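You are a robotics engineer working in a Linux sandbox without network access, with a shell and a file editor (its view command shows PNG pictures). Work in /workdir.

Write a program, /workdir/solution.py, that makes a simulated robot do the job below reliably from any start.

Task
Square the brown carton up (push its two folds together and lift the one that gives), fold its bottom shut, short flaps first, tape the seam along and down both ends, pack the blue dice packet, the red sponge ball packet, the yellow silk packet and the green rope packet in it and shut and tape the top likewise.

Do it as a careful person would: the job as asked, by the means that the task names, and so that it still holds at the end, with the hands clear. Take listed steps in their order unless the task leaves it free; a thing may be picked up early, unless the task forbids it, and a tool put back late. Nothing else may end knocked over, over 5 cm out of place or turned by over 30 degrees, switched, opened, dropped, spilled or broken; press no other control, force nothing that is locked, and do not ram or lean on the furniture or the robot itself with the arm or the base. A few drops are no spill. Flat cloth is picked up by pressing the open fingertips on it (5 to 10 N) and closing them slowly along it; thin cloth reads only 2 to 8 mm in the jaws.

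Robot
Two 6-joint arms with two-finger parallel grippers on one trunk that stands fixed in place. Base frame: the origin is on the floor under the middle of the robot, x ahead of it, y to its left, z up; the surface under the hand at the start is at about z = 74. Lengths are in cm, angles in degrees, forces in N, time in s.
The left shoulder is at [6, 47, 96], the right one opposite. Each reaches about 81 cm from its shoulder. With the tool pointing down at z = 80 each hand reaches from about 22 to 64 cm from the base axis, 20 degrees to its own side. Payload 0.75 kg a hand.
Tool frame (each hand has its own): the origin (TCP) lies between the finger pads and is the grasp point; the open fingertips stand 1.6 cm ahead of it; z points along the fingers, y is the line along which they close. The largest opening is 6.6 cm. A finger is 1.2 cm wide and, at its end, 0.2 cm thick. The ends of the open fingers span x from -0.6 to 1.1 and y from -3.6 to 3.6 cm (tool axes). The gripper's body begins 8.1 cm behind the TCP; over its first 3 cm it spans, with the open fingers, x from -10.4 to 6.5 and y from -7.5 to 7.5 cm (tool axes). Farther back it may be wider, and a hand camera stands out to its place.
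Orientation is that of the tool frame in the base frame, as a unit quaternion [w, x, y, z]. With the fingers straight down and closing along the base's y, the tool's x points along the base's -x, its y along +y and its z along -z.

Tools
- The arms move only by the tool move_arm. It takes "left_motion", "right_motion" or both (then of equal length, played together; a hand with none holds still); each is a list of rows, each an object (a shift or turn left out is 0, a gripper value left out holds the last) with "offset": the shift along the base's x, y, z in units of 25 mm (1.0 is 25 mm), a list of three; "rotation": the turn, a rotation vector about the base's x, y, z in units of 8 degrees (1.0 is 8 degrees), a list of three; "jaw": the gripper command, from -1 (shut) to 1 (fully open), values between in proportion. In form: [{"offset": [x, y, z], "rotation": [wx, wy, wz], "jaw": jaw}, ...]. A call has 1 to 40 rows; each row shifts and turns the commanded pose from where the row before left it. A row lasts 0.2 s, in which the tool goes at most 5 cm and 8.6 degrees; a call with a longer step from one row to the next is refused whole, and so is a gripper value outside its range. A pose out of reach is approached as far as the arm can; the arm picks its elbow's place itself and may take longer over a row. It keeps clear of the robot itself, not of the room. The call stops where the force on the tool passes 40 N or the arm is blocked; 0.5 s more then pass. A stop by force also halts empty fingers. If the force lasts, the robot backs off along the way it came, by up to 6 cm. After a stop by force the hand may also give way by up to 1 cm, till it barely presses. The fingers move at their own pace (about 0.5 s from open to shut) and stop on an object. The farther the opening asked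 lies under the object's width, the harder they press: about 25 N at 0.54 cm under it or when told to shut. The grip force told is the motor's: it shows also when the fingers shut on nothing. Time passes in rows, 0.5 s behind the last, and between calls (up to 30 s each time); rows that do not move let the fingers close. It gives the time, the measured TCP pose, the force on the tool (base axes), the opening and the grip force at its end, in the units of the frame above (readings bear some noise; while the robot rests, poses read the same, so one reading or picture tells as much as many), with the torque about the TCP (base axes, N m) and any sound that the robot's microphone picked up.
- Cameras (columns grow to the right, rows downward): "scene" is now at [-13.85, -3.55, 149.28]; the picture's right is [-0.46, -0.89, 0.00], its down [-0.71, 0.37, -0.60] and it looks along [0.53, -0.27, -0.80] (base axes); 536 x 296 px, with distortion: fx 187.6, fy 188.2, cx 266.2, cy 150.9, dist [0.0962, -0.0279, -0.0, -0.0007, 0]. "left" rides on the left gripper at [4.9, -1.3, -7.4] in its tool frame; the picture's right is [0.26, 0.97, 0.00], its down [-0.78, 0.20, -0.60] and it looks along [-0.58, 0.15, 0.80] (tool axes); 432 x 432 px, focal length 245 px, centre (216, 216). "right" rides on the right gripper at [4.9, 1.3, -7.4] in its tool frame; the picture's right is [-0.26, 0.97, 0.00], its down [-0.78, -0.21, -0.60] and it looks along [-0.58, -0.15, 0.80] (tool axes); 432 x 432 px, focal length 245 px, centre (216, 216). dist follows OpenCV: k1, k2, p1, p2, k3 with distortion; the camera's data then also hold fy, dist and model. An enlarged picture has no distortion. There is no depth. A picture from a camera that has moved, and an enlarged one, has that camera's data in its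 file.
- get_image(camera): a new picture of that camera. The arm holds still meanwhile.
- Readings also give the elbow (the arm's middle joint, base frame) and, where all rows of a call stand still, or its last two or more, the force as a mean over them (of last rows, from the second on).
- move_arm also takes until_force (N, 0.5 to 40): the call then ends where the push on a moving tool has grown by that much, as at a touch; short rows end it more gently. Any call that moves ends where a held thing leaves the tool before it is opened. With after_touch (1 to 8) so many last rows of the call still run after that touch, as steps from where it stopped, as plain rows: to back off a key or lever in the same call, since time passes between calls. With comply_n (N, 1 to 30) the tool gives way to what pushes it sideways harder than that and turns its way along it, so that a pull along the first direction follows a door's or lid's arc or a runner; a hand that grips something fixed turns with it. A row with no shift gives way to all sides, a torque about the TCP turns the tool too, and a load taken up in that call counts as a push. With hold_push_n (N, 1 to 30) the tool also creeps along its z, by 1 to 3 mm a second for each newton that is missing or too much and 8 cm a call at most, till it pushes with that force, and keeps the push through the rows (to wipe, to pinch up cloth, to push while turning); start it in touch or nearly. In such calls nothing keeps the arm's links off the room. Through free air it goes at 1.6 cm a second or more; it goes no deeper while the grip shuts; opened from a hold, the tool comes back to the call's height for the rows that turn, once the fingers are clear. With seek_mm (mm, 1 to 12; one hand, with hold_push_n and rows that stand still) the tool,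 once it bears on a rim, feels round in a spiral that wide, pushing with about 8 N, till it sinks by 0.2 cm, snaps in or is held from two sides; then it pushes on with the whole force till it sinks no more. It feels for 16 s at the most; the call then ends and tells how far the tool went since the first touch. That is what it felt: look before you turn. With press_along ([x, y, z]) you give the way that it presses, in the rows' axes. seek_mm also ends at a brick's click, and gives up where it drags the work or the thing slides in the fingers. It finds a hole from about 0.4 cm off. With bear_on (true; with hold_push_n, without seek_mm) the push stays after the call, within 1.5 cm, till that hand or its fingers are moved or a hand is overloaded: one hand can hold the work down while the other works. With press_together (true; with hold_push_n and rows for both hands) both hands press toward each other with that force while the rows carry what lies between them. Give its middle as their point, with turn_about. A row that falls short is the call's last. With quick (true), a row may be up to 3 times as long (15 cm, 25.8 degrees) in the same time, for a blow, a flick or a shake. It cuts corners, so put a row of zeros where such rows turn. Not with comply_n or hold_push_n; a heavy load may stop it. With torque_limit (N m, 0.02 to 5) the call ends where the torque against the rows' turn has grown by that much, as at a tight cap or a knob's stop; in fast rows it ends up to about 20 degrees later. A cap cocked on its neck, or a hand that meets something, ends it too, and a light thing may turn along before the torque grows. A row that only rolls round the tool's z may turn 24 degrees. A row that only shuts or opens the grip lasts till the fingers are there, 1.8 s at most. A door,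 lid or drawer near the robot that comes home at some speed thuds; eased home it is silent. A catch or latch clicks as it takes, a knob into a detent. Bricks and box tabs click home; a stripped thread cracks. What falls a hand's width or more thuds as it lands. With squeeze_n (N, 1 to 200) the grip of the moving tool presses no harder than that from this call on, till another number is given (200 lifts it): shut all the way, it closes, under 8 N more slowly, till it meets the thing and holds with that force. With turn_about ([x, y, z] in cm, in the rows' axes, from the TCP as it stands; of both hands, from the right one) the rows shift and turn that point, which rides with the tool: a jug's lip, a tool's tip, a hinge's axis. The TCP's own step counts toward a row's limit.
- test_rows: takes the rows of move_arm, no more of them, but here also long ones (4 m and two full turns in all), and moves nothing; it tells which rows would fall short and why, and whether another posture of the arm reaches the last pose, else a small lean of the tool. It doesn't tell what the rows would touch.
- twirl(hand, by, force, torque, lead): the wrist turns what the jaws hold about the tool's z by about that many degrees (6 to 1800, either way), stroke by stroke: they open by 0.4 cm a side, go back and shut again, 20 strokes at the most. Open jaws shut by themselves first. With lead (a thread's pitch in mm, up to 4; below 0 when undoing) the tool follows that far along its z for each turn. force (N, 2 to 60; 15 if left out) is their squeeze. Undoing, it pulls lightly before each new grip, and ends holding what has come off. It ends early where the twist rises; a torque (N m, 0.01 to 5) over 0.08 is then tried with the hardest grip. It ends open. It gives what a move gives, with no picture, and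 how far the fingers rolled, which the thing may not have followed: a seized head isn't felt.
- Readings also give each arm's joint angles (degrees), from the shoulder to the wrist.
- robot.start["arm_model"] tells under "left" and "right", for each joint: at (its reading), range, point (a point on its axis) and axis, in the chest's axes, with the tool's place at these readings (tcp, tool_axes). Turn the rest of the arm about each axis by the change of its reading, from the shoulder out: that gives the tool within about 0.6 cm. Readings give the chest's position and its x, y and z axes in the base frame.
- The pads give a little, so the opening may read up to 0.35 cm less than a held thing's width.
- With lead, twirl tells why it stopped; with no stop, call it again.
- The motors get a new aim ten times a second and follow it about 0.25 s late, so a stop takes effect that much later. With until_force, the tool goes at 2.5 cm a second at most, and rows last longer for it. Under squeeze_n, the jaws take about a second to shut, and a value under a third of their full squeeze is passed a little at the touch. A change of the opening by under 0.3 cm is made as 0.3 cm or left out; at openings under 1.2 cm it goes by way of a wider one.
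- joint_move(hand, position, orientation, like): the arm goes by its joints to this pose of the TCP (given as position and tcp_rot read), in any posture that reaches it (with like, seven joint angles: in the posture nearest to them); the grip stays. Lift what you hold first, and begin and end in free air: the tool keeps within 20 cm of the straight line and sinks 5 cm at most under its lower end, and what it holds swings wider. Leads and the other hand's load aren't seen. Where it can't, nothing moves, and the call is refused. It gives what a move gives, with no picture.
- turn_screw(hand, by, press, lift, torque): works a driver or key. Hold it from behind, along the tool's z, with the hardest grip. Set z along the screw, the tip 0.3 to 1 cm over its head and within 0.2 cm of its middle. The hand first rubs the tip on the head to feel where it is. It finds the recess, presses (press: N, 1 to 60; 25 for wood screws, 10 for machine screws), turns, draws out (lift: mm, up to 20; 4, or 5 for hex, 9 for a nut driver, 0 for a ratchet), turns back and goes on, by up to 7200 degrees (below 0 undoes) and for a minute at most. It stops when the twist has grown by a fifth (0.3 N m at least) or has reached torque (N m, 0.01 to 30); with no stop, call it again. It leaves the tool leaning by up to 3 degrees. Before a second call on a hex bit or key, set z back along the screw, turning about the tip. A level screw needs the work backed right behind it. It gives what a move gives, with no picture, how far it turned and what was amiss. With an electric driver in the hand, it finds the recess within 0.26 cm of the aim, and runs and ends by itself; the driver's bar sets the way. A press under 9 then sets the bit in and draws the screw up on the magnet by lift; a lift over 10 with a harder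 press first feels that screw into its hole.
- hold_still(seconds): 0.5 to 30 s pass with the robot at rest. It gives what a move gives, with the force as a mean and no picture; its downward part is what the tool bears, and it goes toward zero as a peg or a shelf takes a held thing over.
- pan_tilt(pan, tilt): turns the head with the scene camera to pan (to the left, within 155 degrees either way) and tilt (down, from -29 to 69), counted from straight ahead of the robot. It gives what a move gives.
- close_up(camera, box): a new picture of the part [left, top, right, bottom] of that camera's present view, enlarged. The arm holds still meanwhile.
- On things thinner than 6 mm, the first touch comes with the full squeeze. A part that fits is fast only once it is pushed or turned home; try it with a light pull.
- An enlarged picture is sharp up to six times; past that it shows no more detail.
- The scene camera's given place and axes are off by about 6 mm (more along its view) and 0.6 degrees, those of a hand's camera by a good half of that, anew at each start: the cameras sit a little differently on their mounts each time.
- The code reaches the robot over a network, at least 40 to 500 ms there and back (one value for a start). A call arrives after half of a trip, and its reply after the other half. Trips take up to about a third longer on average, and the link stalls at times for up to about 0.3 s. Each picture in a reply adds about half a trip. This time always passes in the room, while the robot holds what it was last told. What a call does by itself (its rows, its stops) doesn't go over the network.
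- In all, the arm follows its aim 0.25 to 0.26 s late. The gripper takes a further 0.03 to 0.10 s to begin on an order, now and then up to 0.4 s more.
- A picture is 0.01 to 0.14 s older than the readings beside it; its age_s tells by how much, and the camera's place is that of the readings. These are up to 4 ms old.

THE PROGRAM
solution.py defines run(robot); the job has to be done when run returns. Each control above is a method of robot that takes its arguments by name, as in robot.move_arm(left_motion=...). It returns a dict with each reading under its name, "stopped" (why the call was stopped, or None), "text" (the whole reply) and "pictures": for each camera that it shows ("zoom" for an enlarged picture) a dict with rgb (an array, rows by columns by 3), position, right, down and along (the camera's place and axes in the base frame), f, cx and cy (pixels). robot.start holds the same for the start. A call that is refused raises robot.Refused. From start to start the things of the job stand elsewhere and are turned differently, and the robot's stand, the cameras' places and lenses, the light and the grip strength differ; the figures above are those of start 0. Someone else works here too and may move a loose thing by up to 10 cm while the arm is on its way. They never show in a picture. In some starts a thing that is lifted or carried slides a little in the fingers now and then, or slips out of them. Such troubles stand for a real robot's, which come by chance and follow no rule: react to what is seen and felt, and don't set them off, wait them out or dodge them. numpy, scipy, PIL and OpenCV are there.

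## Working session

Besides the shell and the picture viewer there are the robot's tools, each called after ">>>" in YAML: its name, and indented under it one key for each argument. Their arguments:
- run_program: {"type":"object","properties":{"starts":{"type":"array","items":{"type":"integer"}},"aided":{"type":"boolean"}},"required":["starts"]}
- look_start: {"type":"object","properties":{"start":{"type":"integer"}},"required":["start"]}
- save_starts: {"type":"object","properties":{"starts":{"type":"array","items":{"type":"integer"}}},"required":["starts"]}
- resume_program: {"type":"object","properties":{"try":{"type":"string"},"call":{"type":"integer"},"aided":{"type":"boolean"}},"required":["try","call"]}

Start 0 reads:
time_s: 0.0
left_position: [34.81, 5.1, 96.61]
left_tcp_rot: [-0.005, 0.002, 1.0, 0.007]
left_wrist_force: [0.9, -0.2, -0.3]
left_torque: [0.03, 0.06, 0.01]
left_finger_gap: 6.6
left_finger_force: 0.2
left_joint angles: [55.5, 32.8, 0.0, 60.0, 0.0, 88.3, 55.2]
left_elbow: [18.0, 29.49, 117.99]
right_position: [37.68, -31.06, 101.29]
right_tcp_rot: [-0.005, -0.001, 1.0, -0.004]
right_wrist_force: [-1.0, 1.6, -0.4]
right_torque: [0.0, 0.03, 0.01]
right_finger_gap: 6.6
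right_finger_force: 0.0
right_joint angles: [26.8, 0.3, 0.0, 98.8, 0.0, 81.7, 26.6]
right_elbow: [11.4, -44.28, 125.99]
chest position: [0.01, 0.01, 96.0]
chest axes: [[1.0, 0.0, 0.0], [0.0, 1.0, 0.0], [0.0, 0.0, 1.0]]
head pan, tilt: [-27.4, 53.5]
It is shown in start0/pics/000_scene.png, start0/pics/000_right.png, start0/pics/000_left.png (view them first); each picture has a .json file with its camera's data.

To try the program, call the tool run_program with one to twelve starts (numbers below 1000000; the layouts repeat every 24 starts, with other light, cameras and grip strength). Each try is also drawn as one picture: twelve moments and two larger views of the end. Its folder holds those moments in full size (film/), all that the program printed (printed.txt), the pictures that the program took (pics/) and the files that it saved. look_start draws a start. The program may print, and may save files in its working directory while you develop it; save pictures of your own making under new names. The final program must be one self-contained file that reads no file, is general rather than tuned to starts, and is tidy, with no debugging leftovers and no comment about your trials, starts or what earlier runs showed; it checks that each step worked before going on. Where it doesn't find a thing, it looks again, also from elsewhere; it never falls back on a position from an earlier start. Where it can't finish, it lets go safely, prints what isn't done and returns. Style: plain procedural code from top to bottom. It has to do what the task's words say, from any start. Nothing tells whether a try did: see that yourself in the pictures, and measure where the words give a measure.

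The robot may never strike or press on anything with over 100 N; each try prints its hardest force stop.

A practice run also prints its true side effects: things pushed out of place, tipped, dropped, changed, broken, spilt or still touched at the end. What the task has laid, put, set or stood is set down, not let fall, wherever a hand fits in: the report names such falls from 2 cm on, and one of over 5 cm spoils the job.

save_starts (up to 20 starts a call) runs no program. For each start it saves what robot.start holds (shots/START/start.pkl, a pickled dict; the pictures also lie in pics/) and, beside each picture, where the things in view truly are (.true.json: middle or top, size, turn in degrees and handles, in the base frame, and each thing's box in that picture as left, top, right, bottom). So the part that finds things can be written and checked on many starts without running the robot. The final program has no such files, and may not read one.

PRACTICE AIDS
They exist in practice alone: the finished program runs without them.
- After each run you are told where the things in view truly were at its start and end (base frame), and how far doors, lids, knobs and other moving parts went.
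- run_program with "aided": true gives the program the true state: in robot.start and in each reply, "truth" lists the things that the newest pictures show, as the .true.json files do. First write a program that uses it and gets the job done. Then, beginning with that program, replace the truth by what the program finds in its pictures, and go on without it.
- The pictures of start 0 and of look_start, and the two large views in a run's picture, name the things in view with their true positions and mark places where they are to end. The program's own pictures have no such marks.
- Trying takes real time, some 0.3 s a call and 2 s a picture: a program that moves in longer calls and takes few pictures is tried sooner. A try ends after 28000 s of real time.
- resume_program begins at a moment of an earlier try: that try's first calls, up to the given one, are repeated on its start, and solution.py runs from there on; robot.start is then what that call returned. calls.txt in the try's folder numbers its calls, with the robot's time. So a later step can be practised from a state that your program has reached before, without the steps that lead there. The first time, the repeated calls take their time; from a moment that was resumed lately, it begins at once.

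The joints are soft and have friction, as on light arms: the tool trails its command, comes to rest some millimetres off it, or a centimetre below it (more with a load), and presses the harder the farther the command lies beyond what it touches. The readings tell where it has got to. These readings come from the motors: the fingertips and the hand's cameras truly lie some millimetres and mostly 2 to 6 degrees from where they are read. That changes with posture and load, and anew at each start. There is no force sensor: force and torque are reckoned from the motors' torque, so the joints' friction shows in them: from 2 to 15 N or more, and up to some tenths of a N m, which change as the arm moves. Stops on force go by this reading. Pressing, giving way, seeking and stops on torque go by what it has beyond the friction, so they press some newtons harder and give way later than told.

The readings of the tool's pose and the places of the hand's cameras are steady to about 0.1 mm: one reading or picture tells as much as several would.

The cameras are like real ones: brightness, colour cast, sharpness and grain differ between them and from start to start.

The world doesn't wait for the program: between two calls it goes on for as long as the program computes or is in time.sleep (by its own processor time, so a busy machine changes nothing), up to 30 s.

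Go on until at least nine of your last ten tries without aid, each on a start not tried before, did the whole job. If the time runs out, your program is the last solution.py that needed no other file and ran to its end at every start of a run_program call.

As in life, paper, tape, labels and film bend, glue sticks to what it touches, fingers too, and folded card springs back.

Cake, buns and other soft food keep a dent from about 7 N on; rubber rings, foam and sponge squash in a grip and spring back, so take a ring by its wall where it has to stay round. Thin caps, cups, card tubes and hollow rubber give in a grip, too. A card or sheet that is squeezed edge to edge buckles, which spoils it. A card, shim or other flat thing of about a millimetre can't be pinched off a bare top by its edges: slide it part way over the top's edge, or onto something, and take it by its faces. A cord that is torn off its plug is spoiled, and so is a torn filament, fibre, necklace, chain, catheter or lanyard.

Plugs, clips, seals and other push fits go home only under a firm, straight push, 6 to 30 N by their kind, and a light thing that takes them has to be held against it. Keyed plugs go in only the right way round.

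```bash
cd /workdir; ls -laR . | head -50; nproc; free -g; python3 -c "import numpy, scipy, cv2, PIL; print(numpy.__version__, scipy.__version__, cv2.__version__, PIL.__version__)"; python3 --version
```

```text
.:
total 16
drwxr-xr-x  4 agent agent 4096 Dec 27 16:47 .
drwxr-xr-x 22 root  root  4096 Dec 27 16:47 ..
drwxr-xr-x  2 agent agent 4096 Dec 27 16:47 pics
drwxr-xr-x  3 agent agent 4096 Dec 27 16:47 start0

./pics:
total 8
drwxr-xr-x 2 agent agent 4096 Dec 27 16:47 .
drwxr-xr-x 4 agent agent 4096 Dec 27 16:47 ..

./start0:
total 12
drwxr-xr-x 3 agent agent 4096 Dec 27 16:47 .
drwxr-xr-x 4 agent agent 4096 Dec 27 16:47 ..
drwxr-xr-x 2 agent agent 4096 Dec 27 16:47 pics

./start0/pics:
total 800
drwxr-xr-x 2 agent agent   4096 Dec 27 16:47 .
drwxr-xr-x 3 agent agent   4096 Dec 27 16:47 ..
-rw-r--r-- 1 agent agent    195 Jan  1  1970 000_left.json
-rw-r--r-- 1 agent agent 263660 Jan  1  1970 000_left.png
-rw-r--r-- 1 agent agent    195 Jan  1  1970 000_right.json
-rw-r--r-- 1 agent agent 290375 Jan  1  1970 000_right.png
-rw-r--r-- 1 agent agent    275 Jan  1  1970 000_scene.json
-rw-r--r-- 1 agent agent 240471 Jan  1  1970 000_scene.png
2
               total        used        free      shared  buff/cache   available
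Mem:               3           0           3           0           0           3
Swap:              0           0           0
2.3.5 1.16.1 4.12.0 12.3.0
Python 3.13.15
```

View /workdir/start0/pics/000_scene.png

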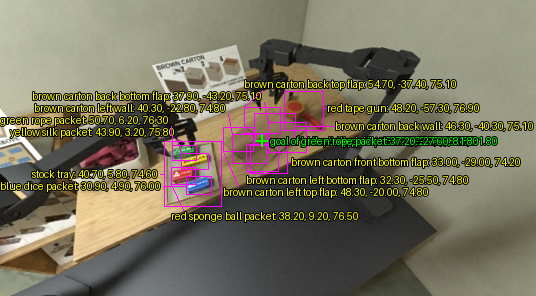

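View /workdir/start0/pics/000_right.png

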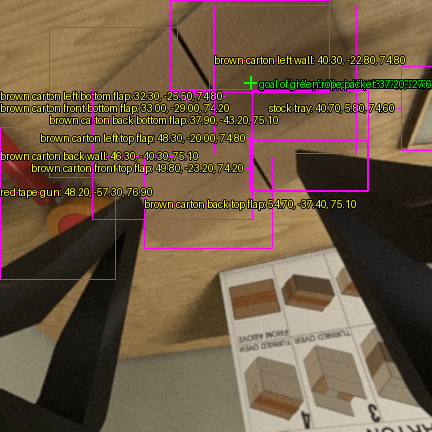

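View /workdir/start0/pics/000_left.png

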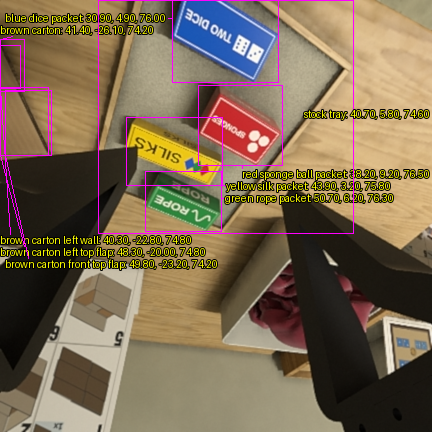

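>>> save_starts:
  starts: [0,1,2,3,4,5,6,7,8,9,10,11,12,13,14,15,16,17,18,19]

```text
shots/0: start.pkl, pics/000_scene.true.json, pics/000_right.true.json, pics/000_left.true.json
shots/1: start.pkl, pics/000_scene.true.json, pics/000_right.true.json, pics/000_left.true.json
shots/2: start.pkl, pics/000_scene.true.json, pics/000_right.true.json, pics/000_left.true.json
shots/3: start.pkl, pics/000_scene.true.json, pics/000_right.true.json, pics/000_left.true.json
shots/4: start.pkl, pics/000_scene.true.json, pics/000_right.true.json, pics/000_left.true.json
shots/5: start.pkl, pics/000_scene.true.json, pics/000_right.true.json, pics/000_left.true.json
shots/6: start.pkl, pics/000_scene.true.json, pics/000_right.true.json, pics/000_left.true.json
shots/7: start.pkl, pics/000_scene.true.json, pics/000_right.true.json, pics/000_left.true.json
shots/8: start.pkl, pics/000_scene.true.json, pics/000_right.true.json, pics/000_left.true.json
shots/9: start.pkl, pics/000_scene.true.json, pics/000_right.true.json, pics/000_left.true.json
shots/10: start.pkl, pics/000_scene.true.json, pics/000_right.true.json, pics/000_left.true.json
shots/11: start.pkl, pics/000_scene.true.json, pics/000_right.true.json, pics/000_left.true.json
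shots/12: start.pkl, pics/000_scene.true.json, pics/000_right.true.json, pics/000_left.true.json
shots/13: start.pkl, pics/000_scene.true.json, pics/000_right.true.json, pics/000_left.true.json
shots/14: start.pkl, pics/000_scene.true.json, pics/000_right.true.json, pics/000_left.true.json
shots/15: start.pkl, pics/000_scene.true.json, pics/000_right.true.json, pics/000_left.true.json
shots/16: start.pkl, pics/000_scene.true.json, pics/000_right.true.json, pics/000_left.true.json
shots/17: start.pkl, pics/000_scene.true.json, pics/000_right.true.json, pics/000_left.true.json
shots/18: start.pkl, pics/000_scene.true.json, pics/000_right.true.json, pics/000_left.true.json
shots/19: start.pkl, pics/000_scene.true.json, pics/000_right.true.json, pics/000_left.true.json
```

```bash
cd /workdir; cat start0/pics/*.json; ls -R shots | head -40
```

```text
{"position": [29.99, 3.82, 104.03], "right": [-0.2519, 0.9677, 0.0159], "down": [0.7819, 0.1937, 0.5925], "along": [0.5702, 0.1617, -0.8054], "f": 245.1, "cx": 216.0, "cy": 216.0, "age_s": 0.033}{"position": [33.0, -29.75, 108.67], "right": [0.2534, 0.9673, -0.009], "down": [0.7816, -0.1993, 0.5911], "along": [0.57, -0.1568, -0.8066], "f": 245.1, "cx": 216.0, "cy": 216.0, "age_s": 0.028}{"position": [-13.85, -3.55, 149.28], "right": [-0.4601, -0.8879, 0.0], "down": [-0.7135, 0.3697, -0.5953], "along": [0.5285, -0.2738, -0.8035], "f": 187.6, "cx": 266.2, "cy": 150.9, "fy": 188.2, "dist": [0.0962, -0.0279, -0.0, -0.0007, 0], "model": "radial", "age_s": 0.038}shots:
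0
1
10
11
12
13
14
15
16
17
18
19
2
3
4
5
6
7
8
9

shots/0:
pics
start.pkl

shots/0/pics:
000_left.json
000_left.png
000_left.true.json
000_right.json
000_right.png
000_right.true.json
000_scene.json
000_scene.png
000_scene.true.json

shots/1:
pics
start.pkl
```

```bash
cd /workdir; python3 -c "
import json
d=json.load(open('shots/0/pics/000_scene.true.json'))
if isinstance(d,list):
    for t in d: print(t)
else: print(json.dumps(d,indent=0))
import pickle
s=pickle.load(open('shots/0/start.pkl','rb'))
for k,v in s.items():
    if k!='pictures': print(k, ':', v)
print({k:list(v.keys()) for k,v in s['pictures'].items()})
"
```

```text
{
"time_s": 0.0,
"things": [
{
"name": "brown carton",
"centre": [
41.4,
-26.1,
74.2
],
"size": [
22.0,
10.1,
0.4
],
"yaw": -71.0,
"tilt": 0,
"foot_top_z": [
74.0,
74.3
]
},
{
"name": "blue dice packet",
"centre": [
30.9,
4.9,
76.0
],
"size": [
8.5,
4.2,
2.8
],
"yaw": -96.0,
"tilt": 0,
"foot_top_z": [
74.6,
77.4
],
"box": [
186,
176,
211,
194
]
},
{
"name": "brown carton inside",
"top": [
37.2,
-27.6,
81.8
],
"size": [
20.8,
13.8
],
"yaw": -71.0
},
{
"name": "red sponge ball packet",
"centre": [
38.2,
9.2,
76.5
],
"size": [
7.8,
4.6,
3.8
],
"yaw": -101.0,
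"tilt": 0,
"foot_top_z": [
74.6,
78.4
],
"box": [
171,
167,
195,
184
]
},
{
"name": "yellow silk packet",
"centre": [
43.9,
3.2,
75.8
],
"size": [
11.0,
3.6,
2.4
],
"yaw": -97.0,
"tilt": 0,
"foot_top_z": [
74.6,
77.0
],
"box": [
181,
153,
208,
169
]
},
{
"name": "green rope packet",
"centre": [
50.7,
6.2,
76.3
],
"size": [
9.5,
4.0,
3.4
],
"yaw": -102.0,
"tilt": 0,
"foot_top_z": [
74.6,
78.0
],
"box": [
172,
145,
196,
160
]
},
{
"name": "stock tray",
"centre": [
40.7,
5.8,
74.6
],
"size": [
21.0,
27.0,
1.3
],
"yaw": -99.0,
"tilt": 0,
"foot_top_z": [
74.0,
75.3
],
"box": [
164,
141,
221,
206
]
},
{
"name": "brown carton left bottom flap",
"centre": [
32.3,
-25.5,
74.8
],
"handles": [
[
30.2,
-28.8,
74.9
]
],
"moves": "turns",
"axis": [
0.32,
-0.95,
0.03
],
"pivot": [
35.9,
-24.3,
74.8
],
"now": 0.0,
"shut_open": [
90.0,
0.0
],
"box": [
246,
144,
278,
171
]
},
{
"name": "brown carton front bottom flap",
"centre": [
33.0,
-29.0,
74.2
],
"handles": [
[
29.1,
-26.6,
74.2
]
],
"moves": "turns",
"axis": [
-0.32,
0.95,
0.0
],
"pivot": [
36.6,
-27.7,
74.2
],
"now": 0.0,
"shut_open": [
90.0,
0.0
],
"box": [
250,
145,
287,
173
]
},
{
"name": "brown carton left wall",
"centre": [
40.3,
-22.8,
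74.8
],
"moves": "turns",
"axis": [
-0.95,
-0.32,
0.0
],
"pivot": [
42.7,
-29.9,
74.9
],
"now": 2.0,
"shut_open": [
90.0,
0.0
],
"box": [
232,
134,
266,
163
]
},
{
"name": "brown carton back bottom flap",
"centre": [
37.9,
-43.2,
75.1
],
"handles": [
[
36.2,
-47.5,
75.1
]
],
"moves": "turns",
"axis": [
0.32,
-0.95,
0.0
],
"pivot": [
41.5,
-41.9,
75.1
],
"now": 0.0,
"shut_open": [
90.0,
0.0
],
"box": [
268,
122,
306,
152
]
},
{
"name": "brown carton back wall",
"centre": [
46.3,
-40.3,
75.1
],
"moves": "turns",
"axis": [
-0.95,
-0.32,
0.0
],
"pivot": [
49.9,
-50.7,
74.9
],
"now": 178.0,
"shut_open": [
90.0,
0.0
],
"box": [
254,
113,
295,
145
]
},
{
"name": "brown carton left top flap",
"centre": [
48.3,
-20.0,
74.8
],
"handles": [
[
51.1,
-19.1,
74.8
]
],
"moves": "turns",
"axis": [
-0.32,
0.95,
-0.03
],
"pivot": [
44.7,
-21.3,
74.8
],
"now": 0.0,
"shut_open": [
90.0,
0.0
],
"box": [
223,
127,
253,
151
]
},
{
"name": "brown carton front top flap",
"centre": [
49.8,
-23.2,
74.2
],
"handles": [
[
52.6,
-22.3,
74.2
]
],
"moves": "turns",
"axis": [
0.32,
-0.95,
0.0
],
"pivot": [
46.2,
-24.5,
74.2
],
"now": 0.0,
"shut_open": [
90.0,
0.0
]
},
{
"name": "brown carton back top flap",
"centre": [
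54.7,
-37.4,
75.1
],
"handles": [
[
57.5,
-36.4,
75.1
]
],
"moves": "turns",
"axis": [
-0.32,
0.95,
0.0
],
"pivot": [
51.1,
-38.6,
75.1
],
"now": 0.0,
"shut_open": [
90.0,
0.0
],
"box": [
244,
107,
280,
133
]
},
{
"name": "red tape gun",
"centre": [
48.2,
-57.3,
76.9
],
"size": [
30.7,
12.5,
5.8
],
"yaw": 7.0,
"tilt": 0,
"foot_top_z": [
74.0,
79.8
],
"handles": [
[
39.1,
-60.2,
76.9
]
],
"box": [
284,
91,
323,
130
]
}
]
}
stopped : None
text : time_s: 0.0
left_position: [34.81, 5.1, 96.61]
left_tcp_rot: [-0.005, 0.002, 1.0, 0.007]
left_wrist_force: [0.9, -0.2, -0.3]
left_torque: [0.03, 0.06, 0.01]
left_finger_gap: 6.6
left_finger_force: 0.2
left_joint angles: [55.5, 32.8, 0.0, 60.0, 0.0, 88.3, 55.2]
left_elbow: [18.0, 29.49, 117.99]
right_position: [37.68, -31.06, 101.29]
right_tcp_rot: [-0.005, -0.001, 1.0, -0.004]
right_wrist_force: [-1.0, 1.6, -0.4]
right_torque: [0.0, 0.03, 0.01]
right_finger_gap: 6.6
right_finger_force: 0.0
right_joint angles: [26.8, 0.3, 0.0, 98.8, 0.0, 81.7, 26.6]
right_elbow: [11.4, -44.28, 125.99]
chest position: [0.01, 0.01, 96.0]
chest axes: [[1.0, 0.0, 0.0], [0.0, 1.0, 0.0], [0.0, 0.0, 1.0]]
head pan, tilt: [-27.4, 53.5]
time_s : 0.0
left_position : [34.81, 5.1, 96.61]
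left_tcp_rot : [-0.005, 0.002, 1.0, 0.007]
left_wrist_force : [0.9, -0.2, -0.3]
left_torque : [0.03, 0.06, 0.01]
left_finger_gap : 6.6
left_finger_force : 0.2
left_joint angles : [55.5, 32.8, 0.0, 60.0, 0.0, 88.3, 55.2]
left_elbow : [18.0, 29.49, 117.99]
right_position : [37.68, -31.06, 101.29]
right_tcp_rot : [-0.005, -0.001, 1.0, -0.004]
right_wrist_force : [-1.0, 1.6, -0.4]
right_torque : [0.0, 0.03, 0.01]
right_finger_gap : 6.6
right_finger_force : 0.0
right_joint angles : [26.8, 0.3, 0.0, 98.8, 0.0, 81.7, 26.6]
right_elbow : [11.4, -44.28, 125.99]
chest position : [0.01, 0.01, 96.0]
chest axes : [[1.0, 0.0, 0.0], [0.0, 1.0, 0.0], [0.0, 0.0, 1.0]]
head pan, tilt : [-27.4, 53.5]
arm_model : {'left': {'at': [55.46, 32.77, 0.0, 59.97, 0.05, 88.33, 55.16], 'range': [[-175.0, 175.0], [-104.0, 70.0], [0.0, 0.0], [2.0, 178.0], [-175.0, 175.0], [-105.0, 126.0], [-175.0, 175.0]], 'point': [[6.0, 47.0, -4.81], [6.0, 47.0, 0.0], [6.0, 47.0, 0.0], [18.05, 29.5, 22.0], [29.37, 13.05, 21.05], [35.04, 4.82, 20.57], [34.92, 4.97, 10.1]], 'axis': [[0.0, 0.0, -1.0], [0.8237, 0.567, 0.0], [0.0, 0.0, 0.0], [0.8237, 0.567, 0.0], [-0.5664, 0.8228, 0.0477], [0.8237, 0.5671, -0.0008], [0.0112, -0.0148, 0.9998]], 'slides': [False, False, False, False, False, False, False], 'tcp': [34.82, 5.11, 0.6], 'tool_axes': [[-0.9999, 0.0043, 0.0105], [0.0045, 0.9999, 0.0148], [-0.0104, 0.0148, -0.9998]]}, 'right': {'at': [26.76, 0.26, 0.0, 98.76, -0.05, 81.72, 26.57], 'range': [[-175.0, 175.0], [-104.0, 70.0], [0.0, 0.0], [2.0, 178.0], [-175.0, 175.0], [-105.0, 126.0], [-175.0, 175.0]], 'point': [[6.0, -47.0, -4.8], [6.0, -47.0, 0.0], [6.0, -47.0, 0.0], [11.44, -44.26, 29.97], [29.08, -35.37, 26.84], [37.9, -30.92, 25.27], [37.78, -30.99, 14.8]], 'axis': [[0.0, 0.0, 1.0], [-0.4502, 0.8929, 0.0], [0.0,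 0.0, 0.0], [-0.4502, 0.8929, 0.0], [0.8819, 0.4446, -0.1568], [-0.4503, 0.8929, -0.0008], [-0.0111, -0.0066, -0.9999]], 'slides': [False, False, False, False, False, False, False], 'tcp': [37.68, -31.05, 5.3], 'tool_axes': [[-0.9999, -0.0026, 0.0103], [-0.0027, 1.0, -0.0065], [-0.0103, -0.0065, -0.9999]]}}
{'scene': ['position', 'right', 'down', 'along', 'f', 'cx', 'cy', 'fy', 'dist', 'model', 'age_s', 'rgb'], 'right': ['position', 'right', 'down', 'along', 'f', 'cx', 'cy', 'age_s', 'rgb'], 'left': ['position', 'right', 'down', 'along', 'f', 'cx', 'cy', 'age_s', 'rgb']}
```

>>> save_starts:
  starts: [20,21,22,23]

```text
shots/20: start.pkl, pics/000_scene.true.json, pics/000_right.true.json, pics/000_left.true.json
shots/21: start.pkl, pics/000_scene.true.json, pics/000_right.true.json, pics/000_left.true.json
shots/22: start.pkl, pics/000_scene.true.json, pics/000_right.true.json, pics/000_left.true.json
shots/23: start.pkl, pics/000_scene.true.json, pics/000_right.true.json, pics/000_left.true.json
```

```bash
cd /workdir; mkdir -p view; python3 -c "
from PIL import Image
im=Image.open('shots/0/pics/000_scene.png'); im.resize((im.width*3,im.height*3),Image.LANCZOS).save('view/a.png')
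"
```

```text
(no output)
```

View /workdir/view/a.png

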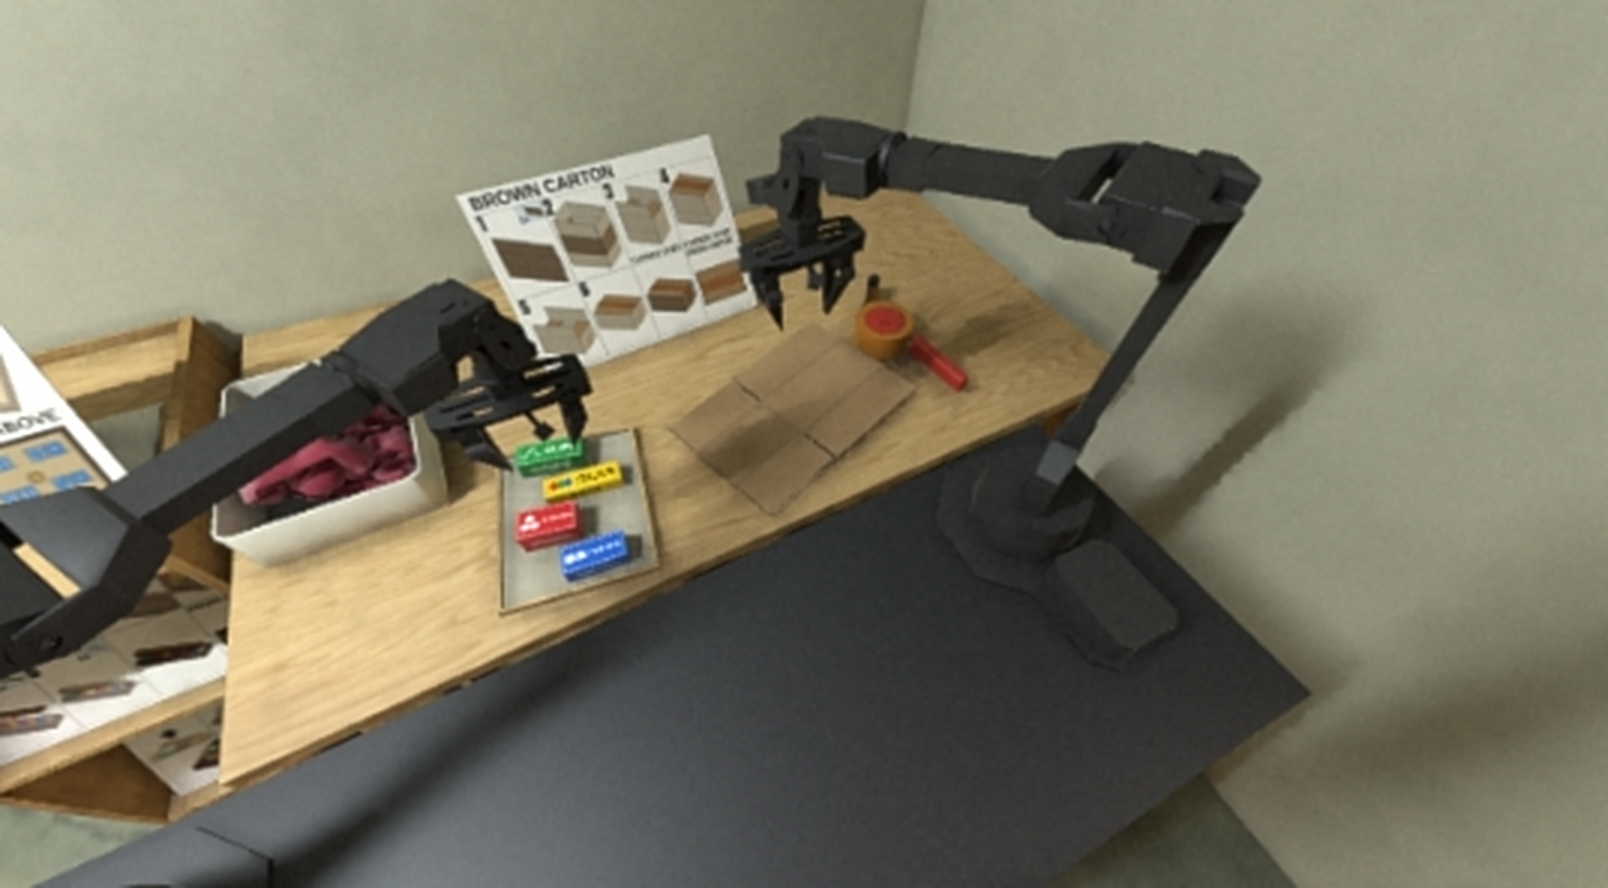

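```bash
cd /workdir; python3 -c "
from PIL import Image, ImageDraw
for k in range(2):
    W=Image.new('RGB',(536*3,296*4))
    for i in range(12):
        s=k*12+i
        im=Image.open(f'shots/{s}/pics/000_scene.png').convert('RGB'); ImageDraw.Draw(im).text((5,5),str(s),fill=(255,0,0))
        W.paste(im,((i%3)*536,(i//3)*296))
    W.save(f'view/m{k}.png')
import json,pickle
for s in range(24):
    T={}
    for c in ['scene','left','right']:
        for t in json.load(open(f'shots/{s}/pics/000_{c}.true.json'))['things']: T[t['name']]=t
    st=pickle.load(open(f'shots/{s}/start.pkl','rb'))
    print(s, st['left_position'], st['right_position'], st['head pan, tilt'], st['pictures']['scene']['position'], st['chest position'])
    for n,t in T.items():
        if 'size' in t: print('    ',n,t.get('centre',t.get('top')),t['size'],t['yaw'],t.get('handles',''))
"
```

```text
0 [34.81, 5.1, 96.61] [37.68, -31.06, 101.29] [-27.4, 53.5] [-13.85  -3.55 149.28] [0.01, 0.01, 96.0]
     brown carton [41.4, -26.1, 74.2] [22.0, 10.1, 0.4] -71.0 
     blue dice packet [30.9, 4.9, 76.0] [8.5, 4.2, 2.8] -96.0 
     brown carton inside [37.2, -27.6, 81.8] [20.8, 13.8] -71.0 
     red sponge ball packet [38.2, 9.2, 76.5] [7.8, 4.6, 3.8] -101.0 
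     yellow silk packet [43.9, 3.2, 75.8] [11.0, 3.6, 2.4] -97.0 
     green rope packet [50.7, 6.2, 76.3] [9.5, 4.0, 3.4] -102.0 
     stock tray [40.7, 5.8, 74.6] [21.0, 27.0, 1.3] -99.0 
     red tape gun [48.2, -57.3, 76.9] [30.7, 12.5, 5.8] 7.0 [[39.1, -60.2, 76.9]]
1 [33.38, 11.5, 103.21] [37.57, -17.97, 96.96] [-3.1, 53.6] [-13.01  -0.41 149.27] [-0.01, 0.01, 96.0]
     brown carton [43.5, -13.8, 74.2] [22.0, 10.1, 0.4] -91.0 
     blue dice packet [52.5, 6.3, 76.0] [8.5, 4.2, 2.8] 4.0 
     brown carton inside [39.0, -13.7, 81.8] [20.8, 13.8] -91.0 
     red sponge ball packet [46.9, 12.8, 76.5] [7.8, 4.6, 3.8] -1.0 
     yellow silk packet [51.9, 19.4, 75.8] [11.0, 3.6, 2.4] 3.0 
     green rope packet [47.8, 25.6, 76.3] [9.5, 4.0, 3.4] -2.0 
     stock tray [49.9, 15.8, 74.6] [21.0, 27.0, 1.3] 1.0 
     red tape gun [54.1, -47.1, 76.9] [30.7, 12.5, 5.8] 3.0 [[44.9, -49.4, 76.9]]
2 [41.6, 26.43, 97.67] [34.9, -4.36, 99.27] [23.2, 41.7] [-12.59   3.47 150.98] [-0.02, -0.01, 95.99]
     brown carton [48.9, -1.5, 74.2] [22.0, 10.1, 0.4] -88.0 
     blue dice packet [40.9, 21.2, 76.0] [8.5, 4.2, 2.8] -82.0 
     brown carton inside [44.5, -1.7, 81.8] [20.8, 13.8] -88.0 
     red sponge ball packet [46.9, 27.3, 76.5] [7.8, 4.6, 3.8] -87.0 
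     yellow silk packet [53.9, 22.9, 75.8] [11.0, 3.6, 2.4] -83.0 
     green rope packet [59.7, 27.4, 76.3] [9.5, 4.0, 3.4] -88.0 
     stock tray [50.1, 24.5, 74.6] [21.0, 27.0, 1.3] -85.0 
3 [26.92, 10.53, 107.22] [37.5, -18.01, 97.98] [-3.4, 52.7] [-12.92  -0.46 149.39] [0.01, 0.0, 96.02]
     blue dice packet [56.9, 20.3, 76.0] [8.5, 4.2, 2.8] 105.0 
     brown carton inside [38.8, -12.0, 81.8] [20.8, 13.8] -89.0 
     red sponge ball packet [51.8, 13.5, 76.5] [7.8, 4.6, 3.8] 100.0 
     yellow silk packet [44.3, 17.0, 75.8] [11.0, 3.6, 2.4] 104.0 
     green rope packet [39.1, 11.8, 76.3] [9.5, 4.0, 3.4] 99.0 
     red tape gun [51.4, -48.3, 76.9] [30.7, 12.5, 5.8] 29.0 [[44.0, -54.4, 76.9]]
     stock tray [48.2, 15.8, 74.6] [21.0, 27.0, 1.3] 102.0 
     carton leaflet [80.4, -12.4, 87.3] [42.0, 19.3, 26.5] -91.0 
4 [27.67, 8.18, 106.26] [35.37, -22.23, 101.47] [-7.4, 60.0] [-13.8   -0.9  148.44] [0.01, -0.02, 95.98]
     blue dice packet [50.9, 4.5, 76.0] [8.5, 4.2, 2.8] 3.0 
     brown carton inside [34.7, -18.7, 81.8] [20.8, 13.8] -8.0 
     red sponge ball packet [45.3, 11.0, 76.5] [7.8, 4.6, 3.8] -2.0 
     yellow silk packet [50.3, 17.6, 75.8] [11.0, 3.6, 2.4] 2.0 
     green rope packet [46.2, 23.8, 76.3] [9.5, 4.0, 3.4] -3.0 
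     red tape gun [44.4, -43.8, 76.9] [30.7, 12.5, 5.8] 17.0 [[36.0, -48.2, 76.9]]
     stock tray [48.3, 14.0, 74.6] [21.0, 27.0, 1.3] 0.0 
     carton leaflet [74.7, -12.8, 87.3] [42.0, 19.3, 26.5] -89.0 
5 [32.05, 14.94, 104.38] [32.93, -12.6, 100.78] [-9.5, 59.2] [-13.73  -1.16 148.55] [-0.0, 0.0, 96.0]
     blue dice packet [40.4, 16.0, 76.0] [8.5, 4.2, 2.8] -93.0 
     brown carton inside [42.6, -9.0, 81.8] [20.8, 13.8] -96.0 
     red sponge ball packet [47.4, 20.9, 76.5] [7.8, 4.6, 3.8] -98.0 
     yellow silk packet [53.5, 15.3, 75.8] [11.0, 3.6, 2.4] -94.0 
     green rope packet [60.0, 18.6, 76.3] [9.5, 4.0, 3.4] -99.0 
     stock tray [50.1, 17.6, 74.6] [21.0, 27.0, 1.3] -96.0 
6 [36.27, 20.54, 101.1] [32.18, -14.4, 103.17] [-7.6, 60.7] [-13.89  -0.91 148.36] [0.02, 0.01, 96.0]
     brown carton [45.3, -10.4, 74.2] [22.0, 10.1, 0.4] -117.0 
     blue dice packet [42.4, 29.5, 76.0] [8.5, 4.2, 2.8] 178.0 
     brown carton inside [41.3, -8.4, 81.8] [20.8, 13.8] -117.0 
     red sponge ball packet [47.4, 22.6, 76.5] [7.8, 4.6, 3.8] 173.0 
     yellow silk packet [41.8, 16.4, 75.8] [11.0, 3.6, 2.4] 177.0 
     green rope packet [45.3, 9.9, 76.3] [9.5, 4.0, 3.4] 172.0 
     stock tray [44.1, 19.8, 74.6] [21.0, 27.0, 1.3] 175.0 
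     red tape gun [50.8, -43.2, 76.9] [30.7, 12.5, 5.8] 8.0 [[41.8, -46.2, 76.9]]
7 [34.07, 9.05, 101.6] [35.27, -22.31, 105.77] [-7.4, 46.2] [-12.32  -1.1  150.32] [-0.0, -0.01, 96.0]
     brown carton [43.0, -17.0, 74.2] [22.0, 10.1, 0.4] -90.0 
     blue dice packet [58.5, 12.1, 76.0] [8.5, 4.2, 2.8] 92.0 
     brown carton inside [38.5, -17.0, 81.8] [20.8, 13.8] -90.0 
     red sponge ball packet [51.8, 6.7, 76.5] [7.8, 4.6, 3.8] 87.0 
     yellow silk packet [45.3, 11.9, 75.8] [11.0, 3.6, 2.4] 91.0 
     green rope packet [39.0, 8.1, 76.3] [9.5, 4.0, 3.4] 86.0 
     stock tray [48.9, 9.8, 74.6] [21.0, 27.0, 1.3] 89.0 
8 [32.96, 12.67, 100.0] [37.46, -18.32, 99.43] [11.7, 46.1] [-12.43   1.71 150.32] [0.0, 0.01, 96.0]
     brown carton [38.7, -12.8, 74.2] [22.0, 10.1, 0.4] -72.0 
     blue dice packet [30.6, 15.1, 76.0] [8.5, 4.2, 2.8] -94.0 
     brown carton inside [34.4, -14.2, 81.8] [20.8, 13.8] -72.0 
     red sponge ball packet [37.7, 19.8, 76.5] [7.8, 4.6, 3.8] -99.0 
     yellow silk packet [43.7, 14.0, 75.8] [11.0, 3.6, 2.4] -95.0 
     green rope packet [50.3, 17.3, 76.3] [9.5, 4.0, 3.4] -100.0 
     stock tray [40.3, 16.4, 74.6] [21.0, 27.0, 1.3] -97.0 
     red tape gun [48.2, -49.5, 76.9] [30.7, 12.5, 5.8] 11.0 [[39.4, -53.0, 76.9]]
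9 [37.65, 64.67, 102.88] [43.58, -37.82, 106.58] [-2.5, 45.1] [-12.17  -0.38 150.48] [0.0, -0.0, 95.99]
     blue dice packet [61.9, 8.3, 76.0] [8.5, 4.2, 2.8] 106.0 
     brown carton inside [43.5, -22.0, 81.8] [20.8, 13.8] -90.0 
     red sponge ball packet [56.8, 1.5, 76.5] [7.8, 4.6, 3.8] 101.0 
     yellow silk packet [49.2, 4.8, 75.8] [11.0, 3.6, 2.4] 105.0 
     green rope packet [44.1, -0.5, 76.3] [9.5, 4.0, 3.4] 100.0 
     red tape gun [56.0, -58.0, 76.9] [30.7, 12.5, 5.8] 10.0 [[47.1, -61.3, 76.9]]
10 [34.58, 6.85, 99.46] [33.48, -24.99, 106.77] [-13.0, 45.0] [-12.37  -1.93 150.5 ] [-0.0, 0.02, 96.02]
     brown carton [47.6, -25.3, 74.2] [22.0, 10.1, 0.4] -85.0 
     blue dice packet [46.0, 5.7, 76.0] [8.5, 4.2, 2.8] -91.0 
     brown carton inside [43.1, -25.6, 81.8] [20.8, 13.8] -85.0 
     red sponge ball packet [52.9, 10.8, 76.5] [7.8, 4.6, 3.8] -96.0 
     yellow silk packet [59.1, 5.4, 75.8] [11.0, 3.6, 2.4] -92.0 
     green rope packet [65.6, 9.0, 76.3] [9.5, 4.0, 3.4] -97.0 
     stock tray [55.7, 7.6, 74.6] [21.0, 27.0, 1.3] -94.0 
11 [26.87, 10.8, 107.21] [32.97, -12.44, 104.48] [-6.8, 60.1] [-13.81  -0.81 148.43] [0.01, -0.02, 95.99]
     brown carton [44.5, -8.9, 74.2] [22.0, 10.1, 0.4] -76.0 
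     blue dice packet [61.8, 18.2, 76.0] [8.5, 4.2, 2.8] 80.0 
     brown carton inside [40.1, -10.0, 81.8] [20.8, 13.8] -76.0 
     red sponge ball packet [54.2, 14.4, 76.5] [7.8, 4.6, 3.8] 75.0 
     yellow silk packet [49.0, 20.8, 75.8] [11.0, 3.6, 2.4] 79.0 
     green rope packet [42.0, 18.3, 76.3] [9.5, 4.0, 3.4] 74.0 
     stock tray [52.0, 18.0, 74.6] [21.0, 27.0, 1.3] 77.0 
12 [36.52, 66.31, 97.93] [35.33, -22.27, 105.94] [-11.1, 46.8] [-12.47  -1.62 150.23] [0.02, -0.0, 96.0]
     blue dice packet [40.1, 4.6, 76.0] [8.5, 4.2, 2.8] -84.0 
     brown carton inside [47.4, -20.3, 81.8] [20.8, 13.8] -102.0 
     red sponge ball packet [46.3, 10.5, 76.5] [7.8, 4.6, 3.8] -89.0 
     yellow silk packet [53.2, 5.8, 75.8] [11.0, 3.6, 2.4] -85.0 
     green rope packet [59.1, 10.1, 76.3] [9.5, 4.0, 3.4] -90.0 
13 [33.24, 11.85, 100.25] [37.02, -19.26, 101.49] [-1.2, 51.3] [-12.76  -0.17 149.58] [0.01, 0.0, 95.98]
     brown carton [39.6, -15.5, 74.2] [22.0, 10.1, 0.4] -116.0 
     blue dice packet [47.8, 17.9, 76.0] [8.5, 4.2, 2.8] 108.0 
     brown carton inside [35.6, -13.6, 81.8] [20.8, 13.8] -116.0 
     red sponge ball packet [42.9, 11.0, 76.5] [7.8, 4.6, 3.8] 103.0 
     yellow silk packet [35.2, 14.1, 75.8] [11.0, 3.6, 2.4] 107.0 
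     green rope packet [30.2, 8.7, 76.3] [9.5, 4.0, 3.4] 102.0 
     stock tray [39.2, 13.1, 74.6] [21.0, 27.0, 1.3] 105.0 
     red tape gun [48.1, -45.7, 76.9] [30.7, 12.5, 5.8] 9.0 [[39.2, -48.9, 76.9]]
14 [41.73, 76.54, 98.38] [32.0, -14.94, 105.45] [-10.4, 51.4] [-12.9   -1.44 149.57] [-0.01, -0.01, 96.01]
     blue dice packet [42.2, 15.7, 76.0] [8.5, 4.2, 2.8] -102.0 
     brown carton inside [36.9, -14.6, 81.8] [20.8, 13.8] -105.0 
     red sponge ball packet [49.9, 19.4, 76.5] [7.8, 4.6, 3.8] -107.0 
     yellow silk packet [55.0, 12.8, 75.8] [11.0, 3.6, 2.4] -103.0 
     green rope packet [62.0, 15.1, 76.3] [9.5, 4.0, 3.4] -108.0 
15 [27.68, 8.34, 106.02] [39.41, -21.62, 99.1] [-5.0, 59.7] [-13.73  -0.61 148.49] [-0.01, -0.01, 95.99]
     blue dice packet [34.6, 15.5, 76.0] [8.5, 4.2, 2.8] -94.0 
     brown carton inside [40.4, -18.8, 81.8] [20.8, 13.8] 16.0 
     red sponge ball packet [41.8, 20.2, 76.5] [7.8, 4.6, 3.8] -99.0 
     yellow silk packet [47.7, 14.4, 75.8] [11.0, 3.6, 2.4] -95.0 
     green rope packet [54.3, 17.6, 76.3] [9.5, 4.0, 3.4] -100.0 
     red tape gun [48.3, -48.2, 76.9] [30.7, 12.5, 5.8] 16.0 [[39.8, -52.5, 76.9]]
     stock tray [44.4, 16.8, 74.6] [21.0, 27.0, 1.3] -97.0 
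16 [34.64, 6.36, 99.44] [36.87, -26.21, 101.71] [-4.0, 56.4] [-13.33  -0.51 148.91] [-0.0, 0.02, 95.98]
     brown carton [45.5, -17.3, 74.2] [22.0, 10.1, 0.4] -57.0 
     blue dice packet [35.0, 7.6, 76.0] [8.5, 4.2, 2.8] -84.0 
     brown carton inside [41.8, -19.7, 81.8] [20.8, 13.8] -57.0 
     red sponge ball packet [41.2, 13.4, 76.5] [7.8, 4.6, 3.8] -89.0 
     yellow silk packet [48.0, 8.7, 75.8] [11.0, 3.6, 2.4] -85.0 
     green rope packet [54.0, 13.0, 76.3] [9.5, 4.0, 3.4] -90.0 
     stock tray [44.3, 10.5, 74.6] [21.0, 27.0, 1.3] -87.0 
     red tape gun [51.9, -51.3, 76.9] [30.7, 12.5, 5.8] 10.0 [[43.0, -54.6, 76.9]]
17 [28.56, 3.93, 106.43] [41.83, -28.31, 104.67] [7.7, 49.6] [-12.65   1.09 149.83] [-0.01, 0.0, 95.98]
     brown carton [37.8, -18.2, 74.2] [22.0, 10.1, 0.4] -62.0 
     blue dice packet [51.8, 14.4, 76.0] [8.5, 4.2, 2.8] 105.0 
     brown carton inside [33.9, -20.3, 81.8] [20.8, 13.8] -62.0 
     red sponge ball packet [46.5, 7.7, 76.5] [7.8, 4.6, 3.8] 100.0 
     yellow silk packet [39.0, 11.2, 75.8] [11.0, 3.6, 2.4] 104.0 
     green rope packet [33.8, 6.0, 76.3] [9.5, 4.0, 3.4] 99.0 
     stock tray [43.0, 10.0, 74.6] [21.0, 27.0, 1.3] 102.0 
     red tape gun [48.3, -54.0, 76.9] [30.7, 12.5, 5.8] 5.0 [[39.1, -56.6, 76.9]]
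18 [41.1, 21.26, 97.7] [32.91, -12.62, 102.48] [-12.5, 62.4] [-14.2   -1.44 148.17] [0.01, -0.02, 96.0]
     brown carton [44.0, -9.2, 74.2] [22.0, 10.1, 0.4] -97.0 
     blue dice packet [58.9, 25.4, 76.0] [8.5, 4.2, 2.8] 105.0 
     brown carton inside [39.6, -8.6, 81.8] [20.8, 13.8] -97.0 
     red sponge ball packet [53.7, 18.7, 76.5] [7.8, 4.6, 3.8] 100.0 
     yellow silk packet [46.2, 22.1, 75.8] [11.0, 3.6, 2.4] 104.0 
     green rope packet [41.0, 16.9, 76.3] [9.5, 4.0, 3.4] 99.0 
     stock tray [50.1, 20.9, 74.6] [21.0, 27.0, 1.3] 102.0 
19 [28.41, 5.12, 106.13] [45.31, -27.84, 97.73] [-15.9, 62.1] [-14.26  -1.83 148.21] [0.0, -0.01, 95.99]
     blue dice packet [39.4, 4.4, 76.0] [8.5, 4.2, 2.8] 0.0 
     brown carton inside [40.4, -22.9, 81.8] [20.8, 13.8] -111.0 
     red sponge ball packet [34.2, 11.1, 76.5] [7.8, 4.6, 3.8] -5.0 
     yellow silk packet [39.5, 17.5, 75.8] [11.0, 3.6, 2.4] -1.0 
     green rope packet [35.8, 23.8, 76.3] [9.5, 4.0, 3.4] -6.0 
     stock tray [37.3, 14.0, 74.6] [21.0, 27.0, 1.3] -3.0 
     red tape gun [51.3, -58.0, 76.9] [30.7, 12.5, 5.8] 11.0 [[42.5, -61.5, 76.9]]
     carton leaflet [79.9, -16.7, 87.3] [42.0, 19.3, 26.5] -84.0 
20 [27.7, 8.14, 105.17] [33.14, -12.02, 100.26] [6.9, 46.7] [-12.37   1.02 150.25] [-0.01, 0.01, 95.99]
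     brown carton [39.4, -11.6, 74.2] [22.0, 10.1, 0.4] -90.0 
     blue dice packet [30.2, 11.3, 76.0] [8.5, 4.2, 2.8] -87.0 
     brown carton inside [34.9, -11.7, 81.8] [20.8, 13.8] -90.0 
     red sponge ball packet [36.7, 16.8, 76.5] [7.8, 4.6, 3.8] -92.0 
     yellow silk packet [43.3, 11.8, 75.8] [11.0, 3.6, 2.4] -88.0 
     green rope packet [49.5, 15.8, 76.3] [9.5, 4.0, 3.4] -93.0 
     stock tray [39.7, 13.8, 74.6] [21.0, 27.0, 1.3] -90.0 
     red tape gun [43.1, -48.6, 76.9] [30.7, 12.5, 5.8] 13.0 [[34.4, -52.4, 76.9]]
21 [36.4, 20.48, 104.74] [27.93, -7.23, 104.22] [-11.4, 60.3] [-13.91  -1.37 148.42] [0.01, -0.01, 96.02]
     brown carton [37.4, -4.2, 74.2] [22.0, 10.1, 0.4] -88.0 
     blue dice packet [34.2, 18.6, 76.0] [8.5, 4.2, 2.8] -86.0 
     brown carton inside [33.0, -4.3, 81.8] [20.8, 13.8] -88.0 
     red sponge ball packet [40.6, 24.2, 76.5] [7.8, 4.6, 3.8] -91.0 
     yellow silk packet [47.3, 19.4, 75.8] [11.0, 3.6, 2.4] -87.0 
     green rope packet [53.5, 23.5, 76.3] [9.5, 4.0, 3.4] -92.0 
     stock tray [43.7, 21.3, 74.6] [21.0, 27.0, 1.3] -89.0 
     red tape gun [44.3, -37.6, 76.9] [30.7, 12.5, 5.8] 12.0 [[35.5, -41.2, 76.9]]
22 [37.21, 18.85, 102.13] [32.98, -12.58, 104.52] [16.7, 54.5] [-13.42   2.18 149.14] [0.0, 0.02, 96.01]
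     brown carton [38.0, -12.0, 74.2] [22.0, 10.1, 0.4] -90.0 
     blue dice packet [29.5, 15.0, 76.0] [8.5, 4.2, 2.8] -87.0 
     brown carton inside [33.5, -12.0, 81.8] [20.8, 13.8] -90.0 
     red sponge ball packet [36.0, 20.5, 76.5] [7.8, 4.6, 3.8] -92.0 
     yellow silk packet [42.6, 15.5, 75.8] [11.0, 3.6, 2.4] -88.0 
     green rope packet [48.8, 19.5, 76.3] [9.5, 4.0, 3.4] -93.0 
     stock tray [39.0, 17.5, 74.6] [21.0, 27.0, 1.3] -90.0 
23 [37.58, 17.98, 99.77] [33.09, -12.15, 98.36] [-17.2, 59.6] [-14.    -2.07 148.5 ] [0.01, -0.02, 96.0]
     brown carton [41.7, -7.6, 74.2] [22.0, 10.1, 0.4] -88.0 
     blue dice packet [35.8, 16.3, 76.0] [8.5, 4.2, 2.8] -88.0 
     brown carton inside [37.2, -7.8, 81.8] [20.8, 13.8] -88.0 
     red sponge ball packet [42.4, 21.7, 76.5] [7.8, 4.6, 3.8] -93.0 
     yellow silk packet [48.9, 16.6, 75.8] [11.0, 3.6, 2.4] -89.0 
     green rope packet [55.2, 20.5, 76.3] [9.5, 4.0, 3.4] -94.0 
     stock tray [45.4, 18.6, 74.6] [21.0, 27.0, 1.3] -91.0 
     red tape gun [49.0, -40.8, 76.9] [30.7, 12.5, 5.8] 22.0 [[41.0, -45.9, 76.9]]
```

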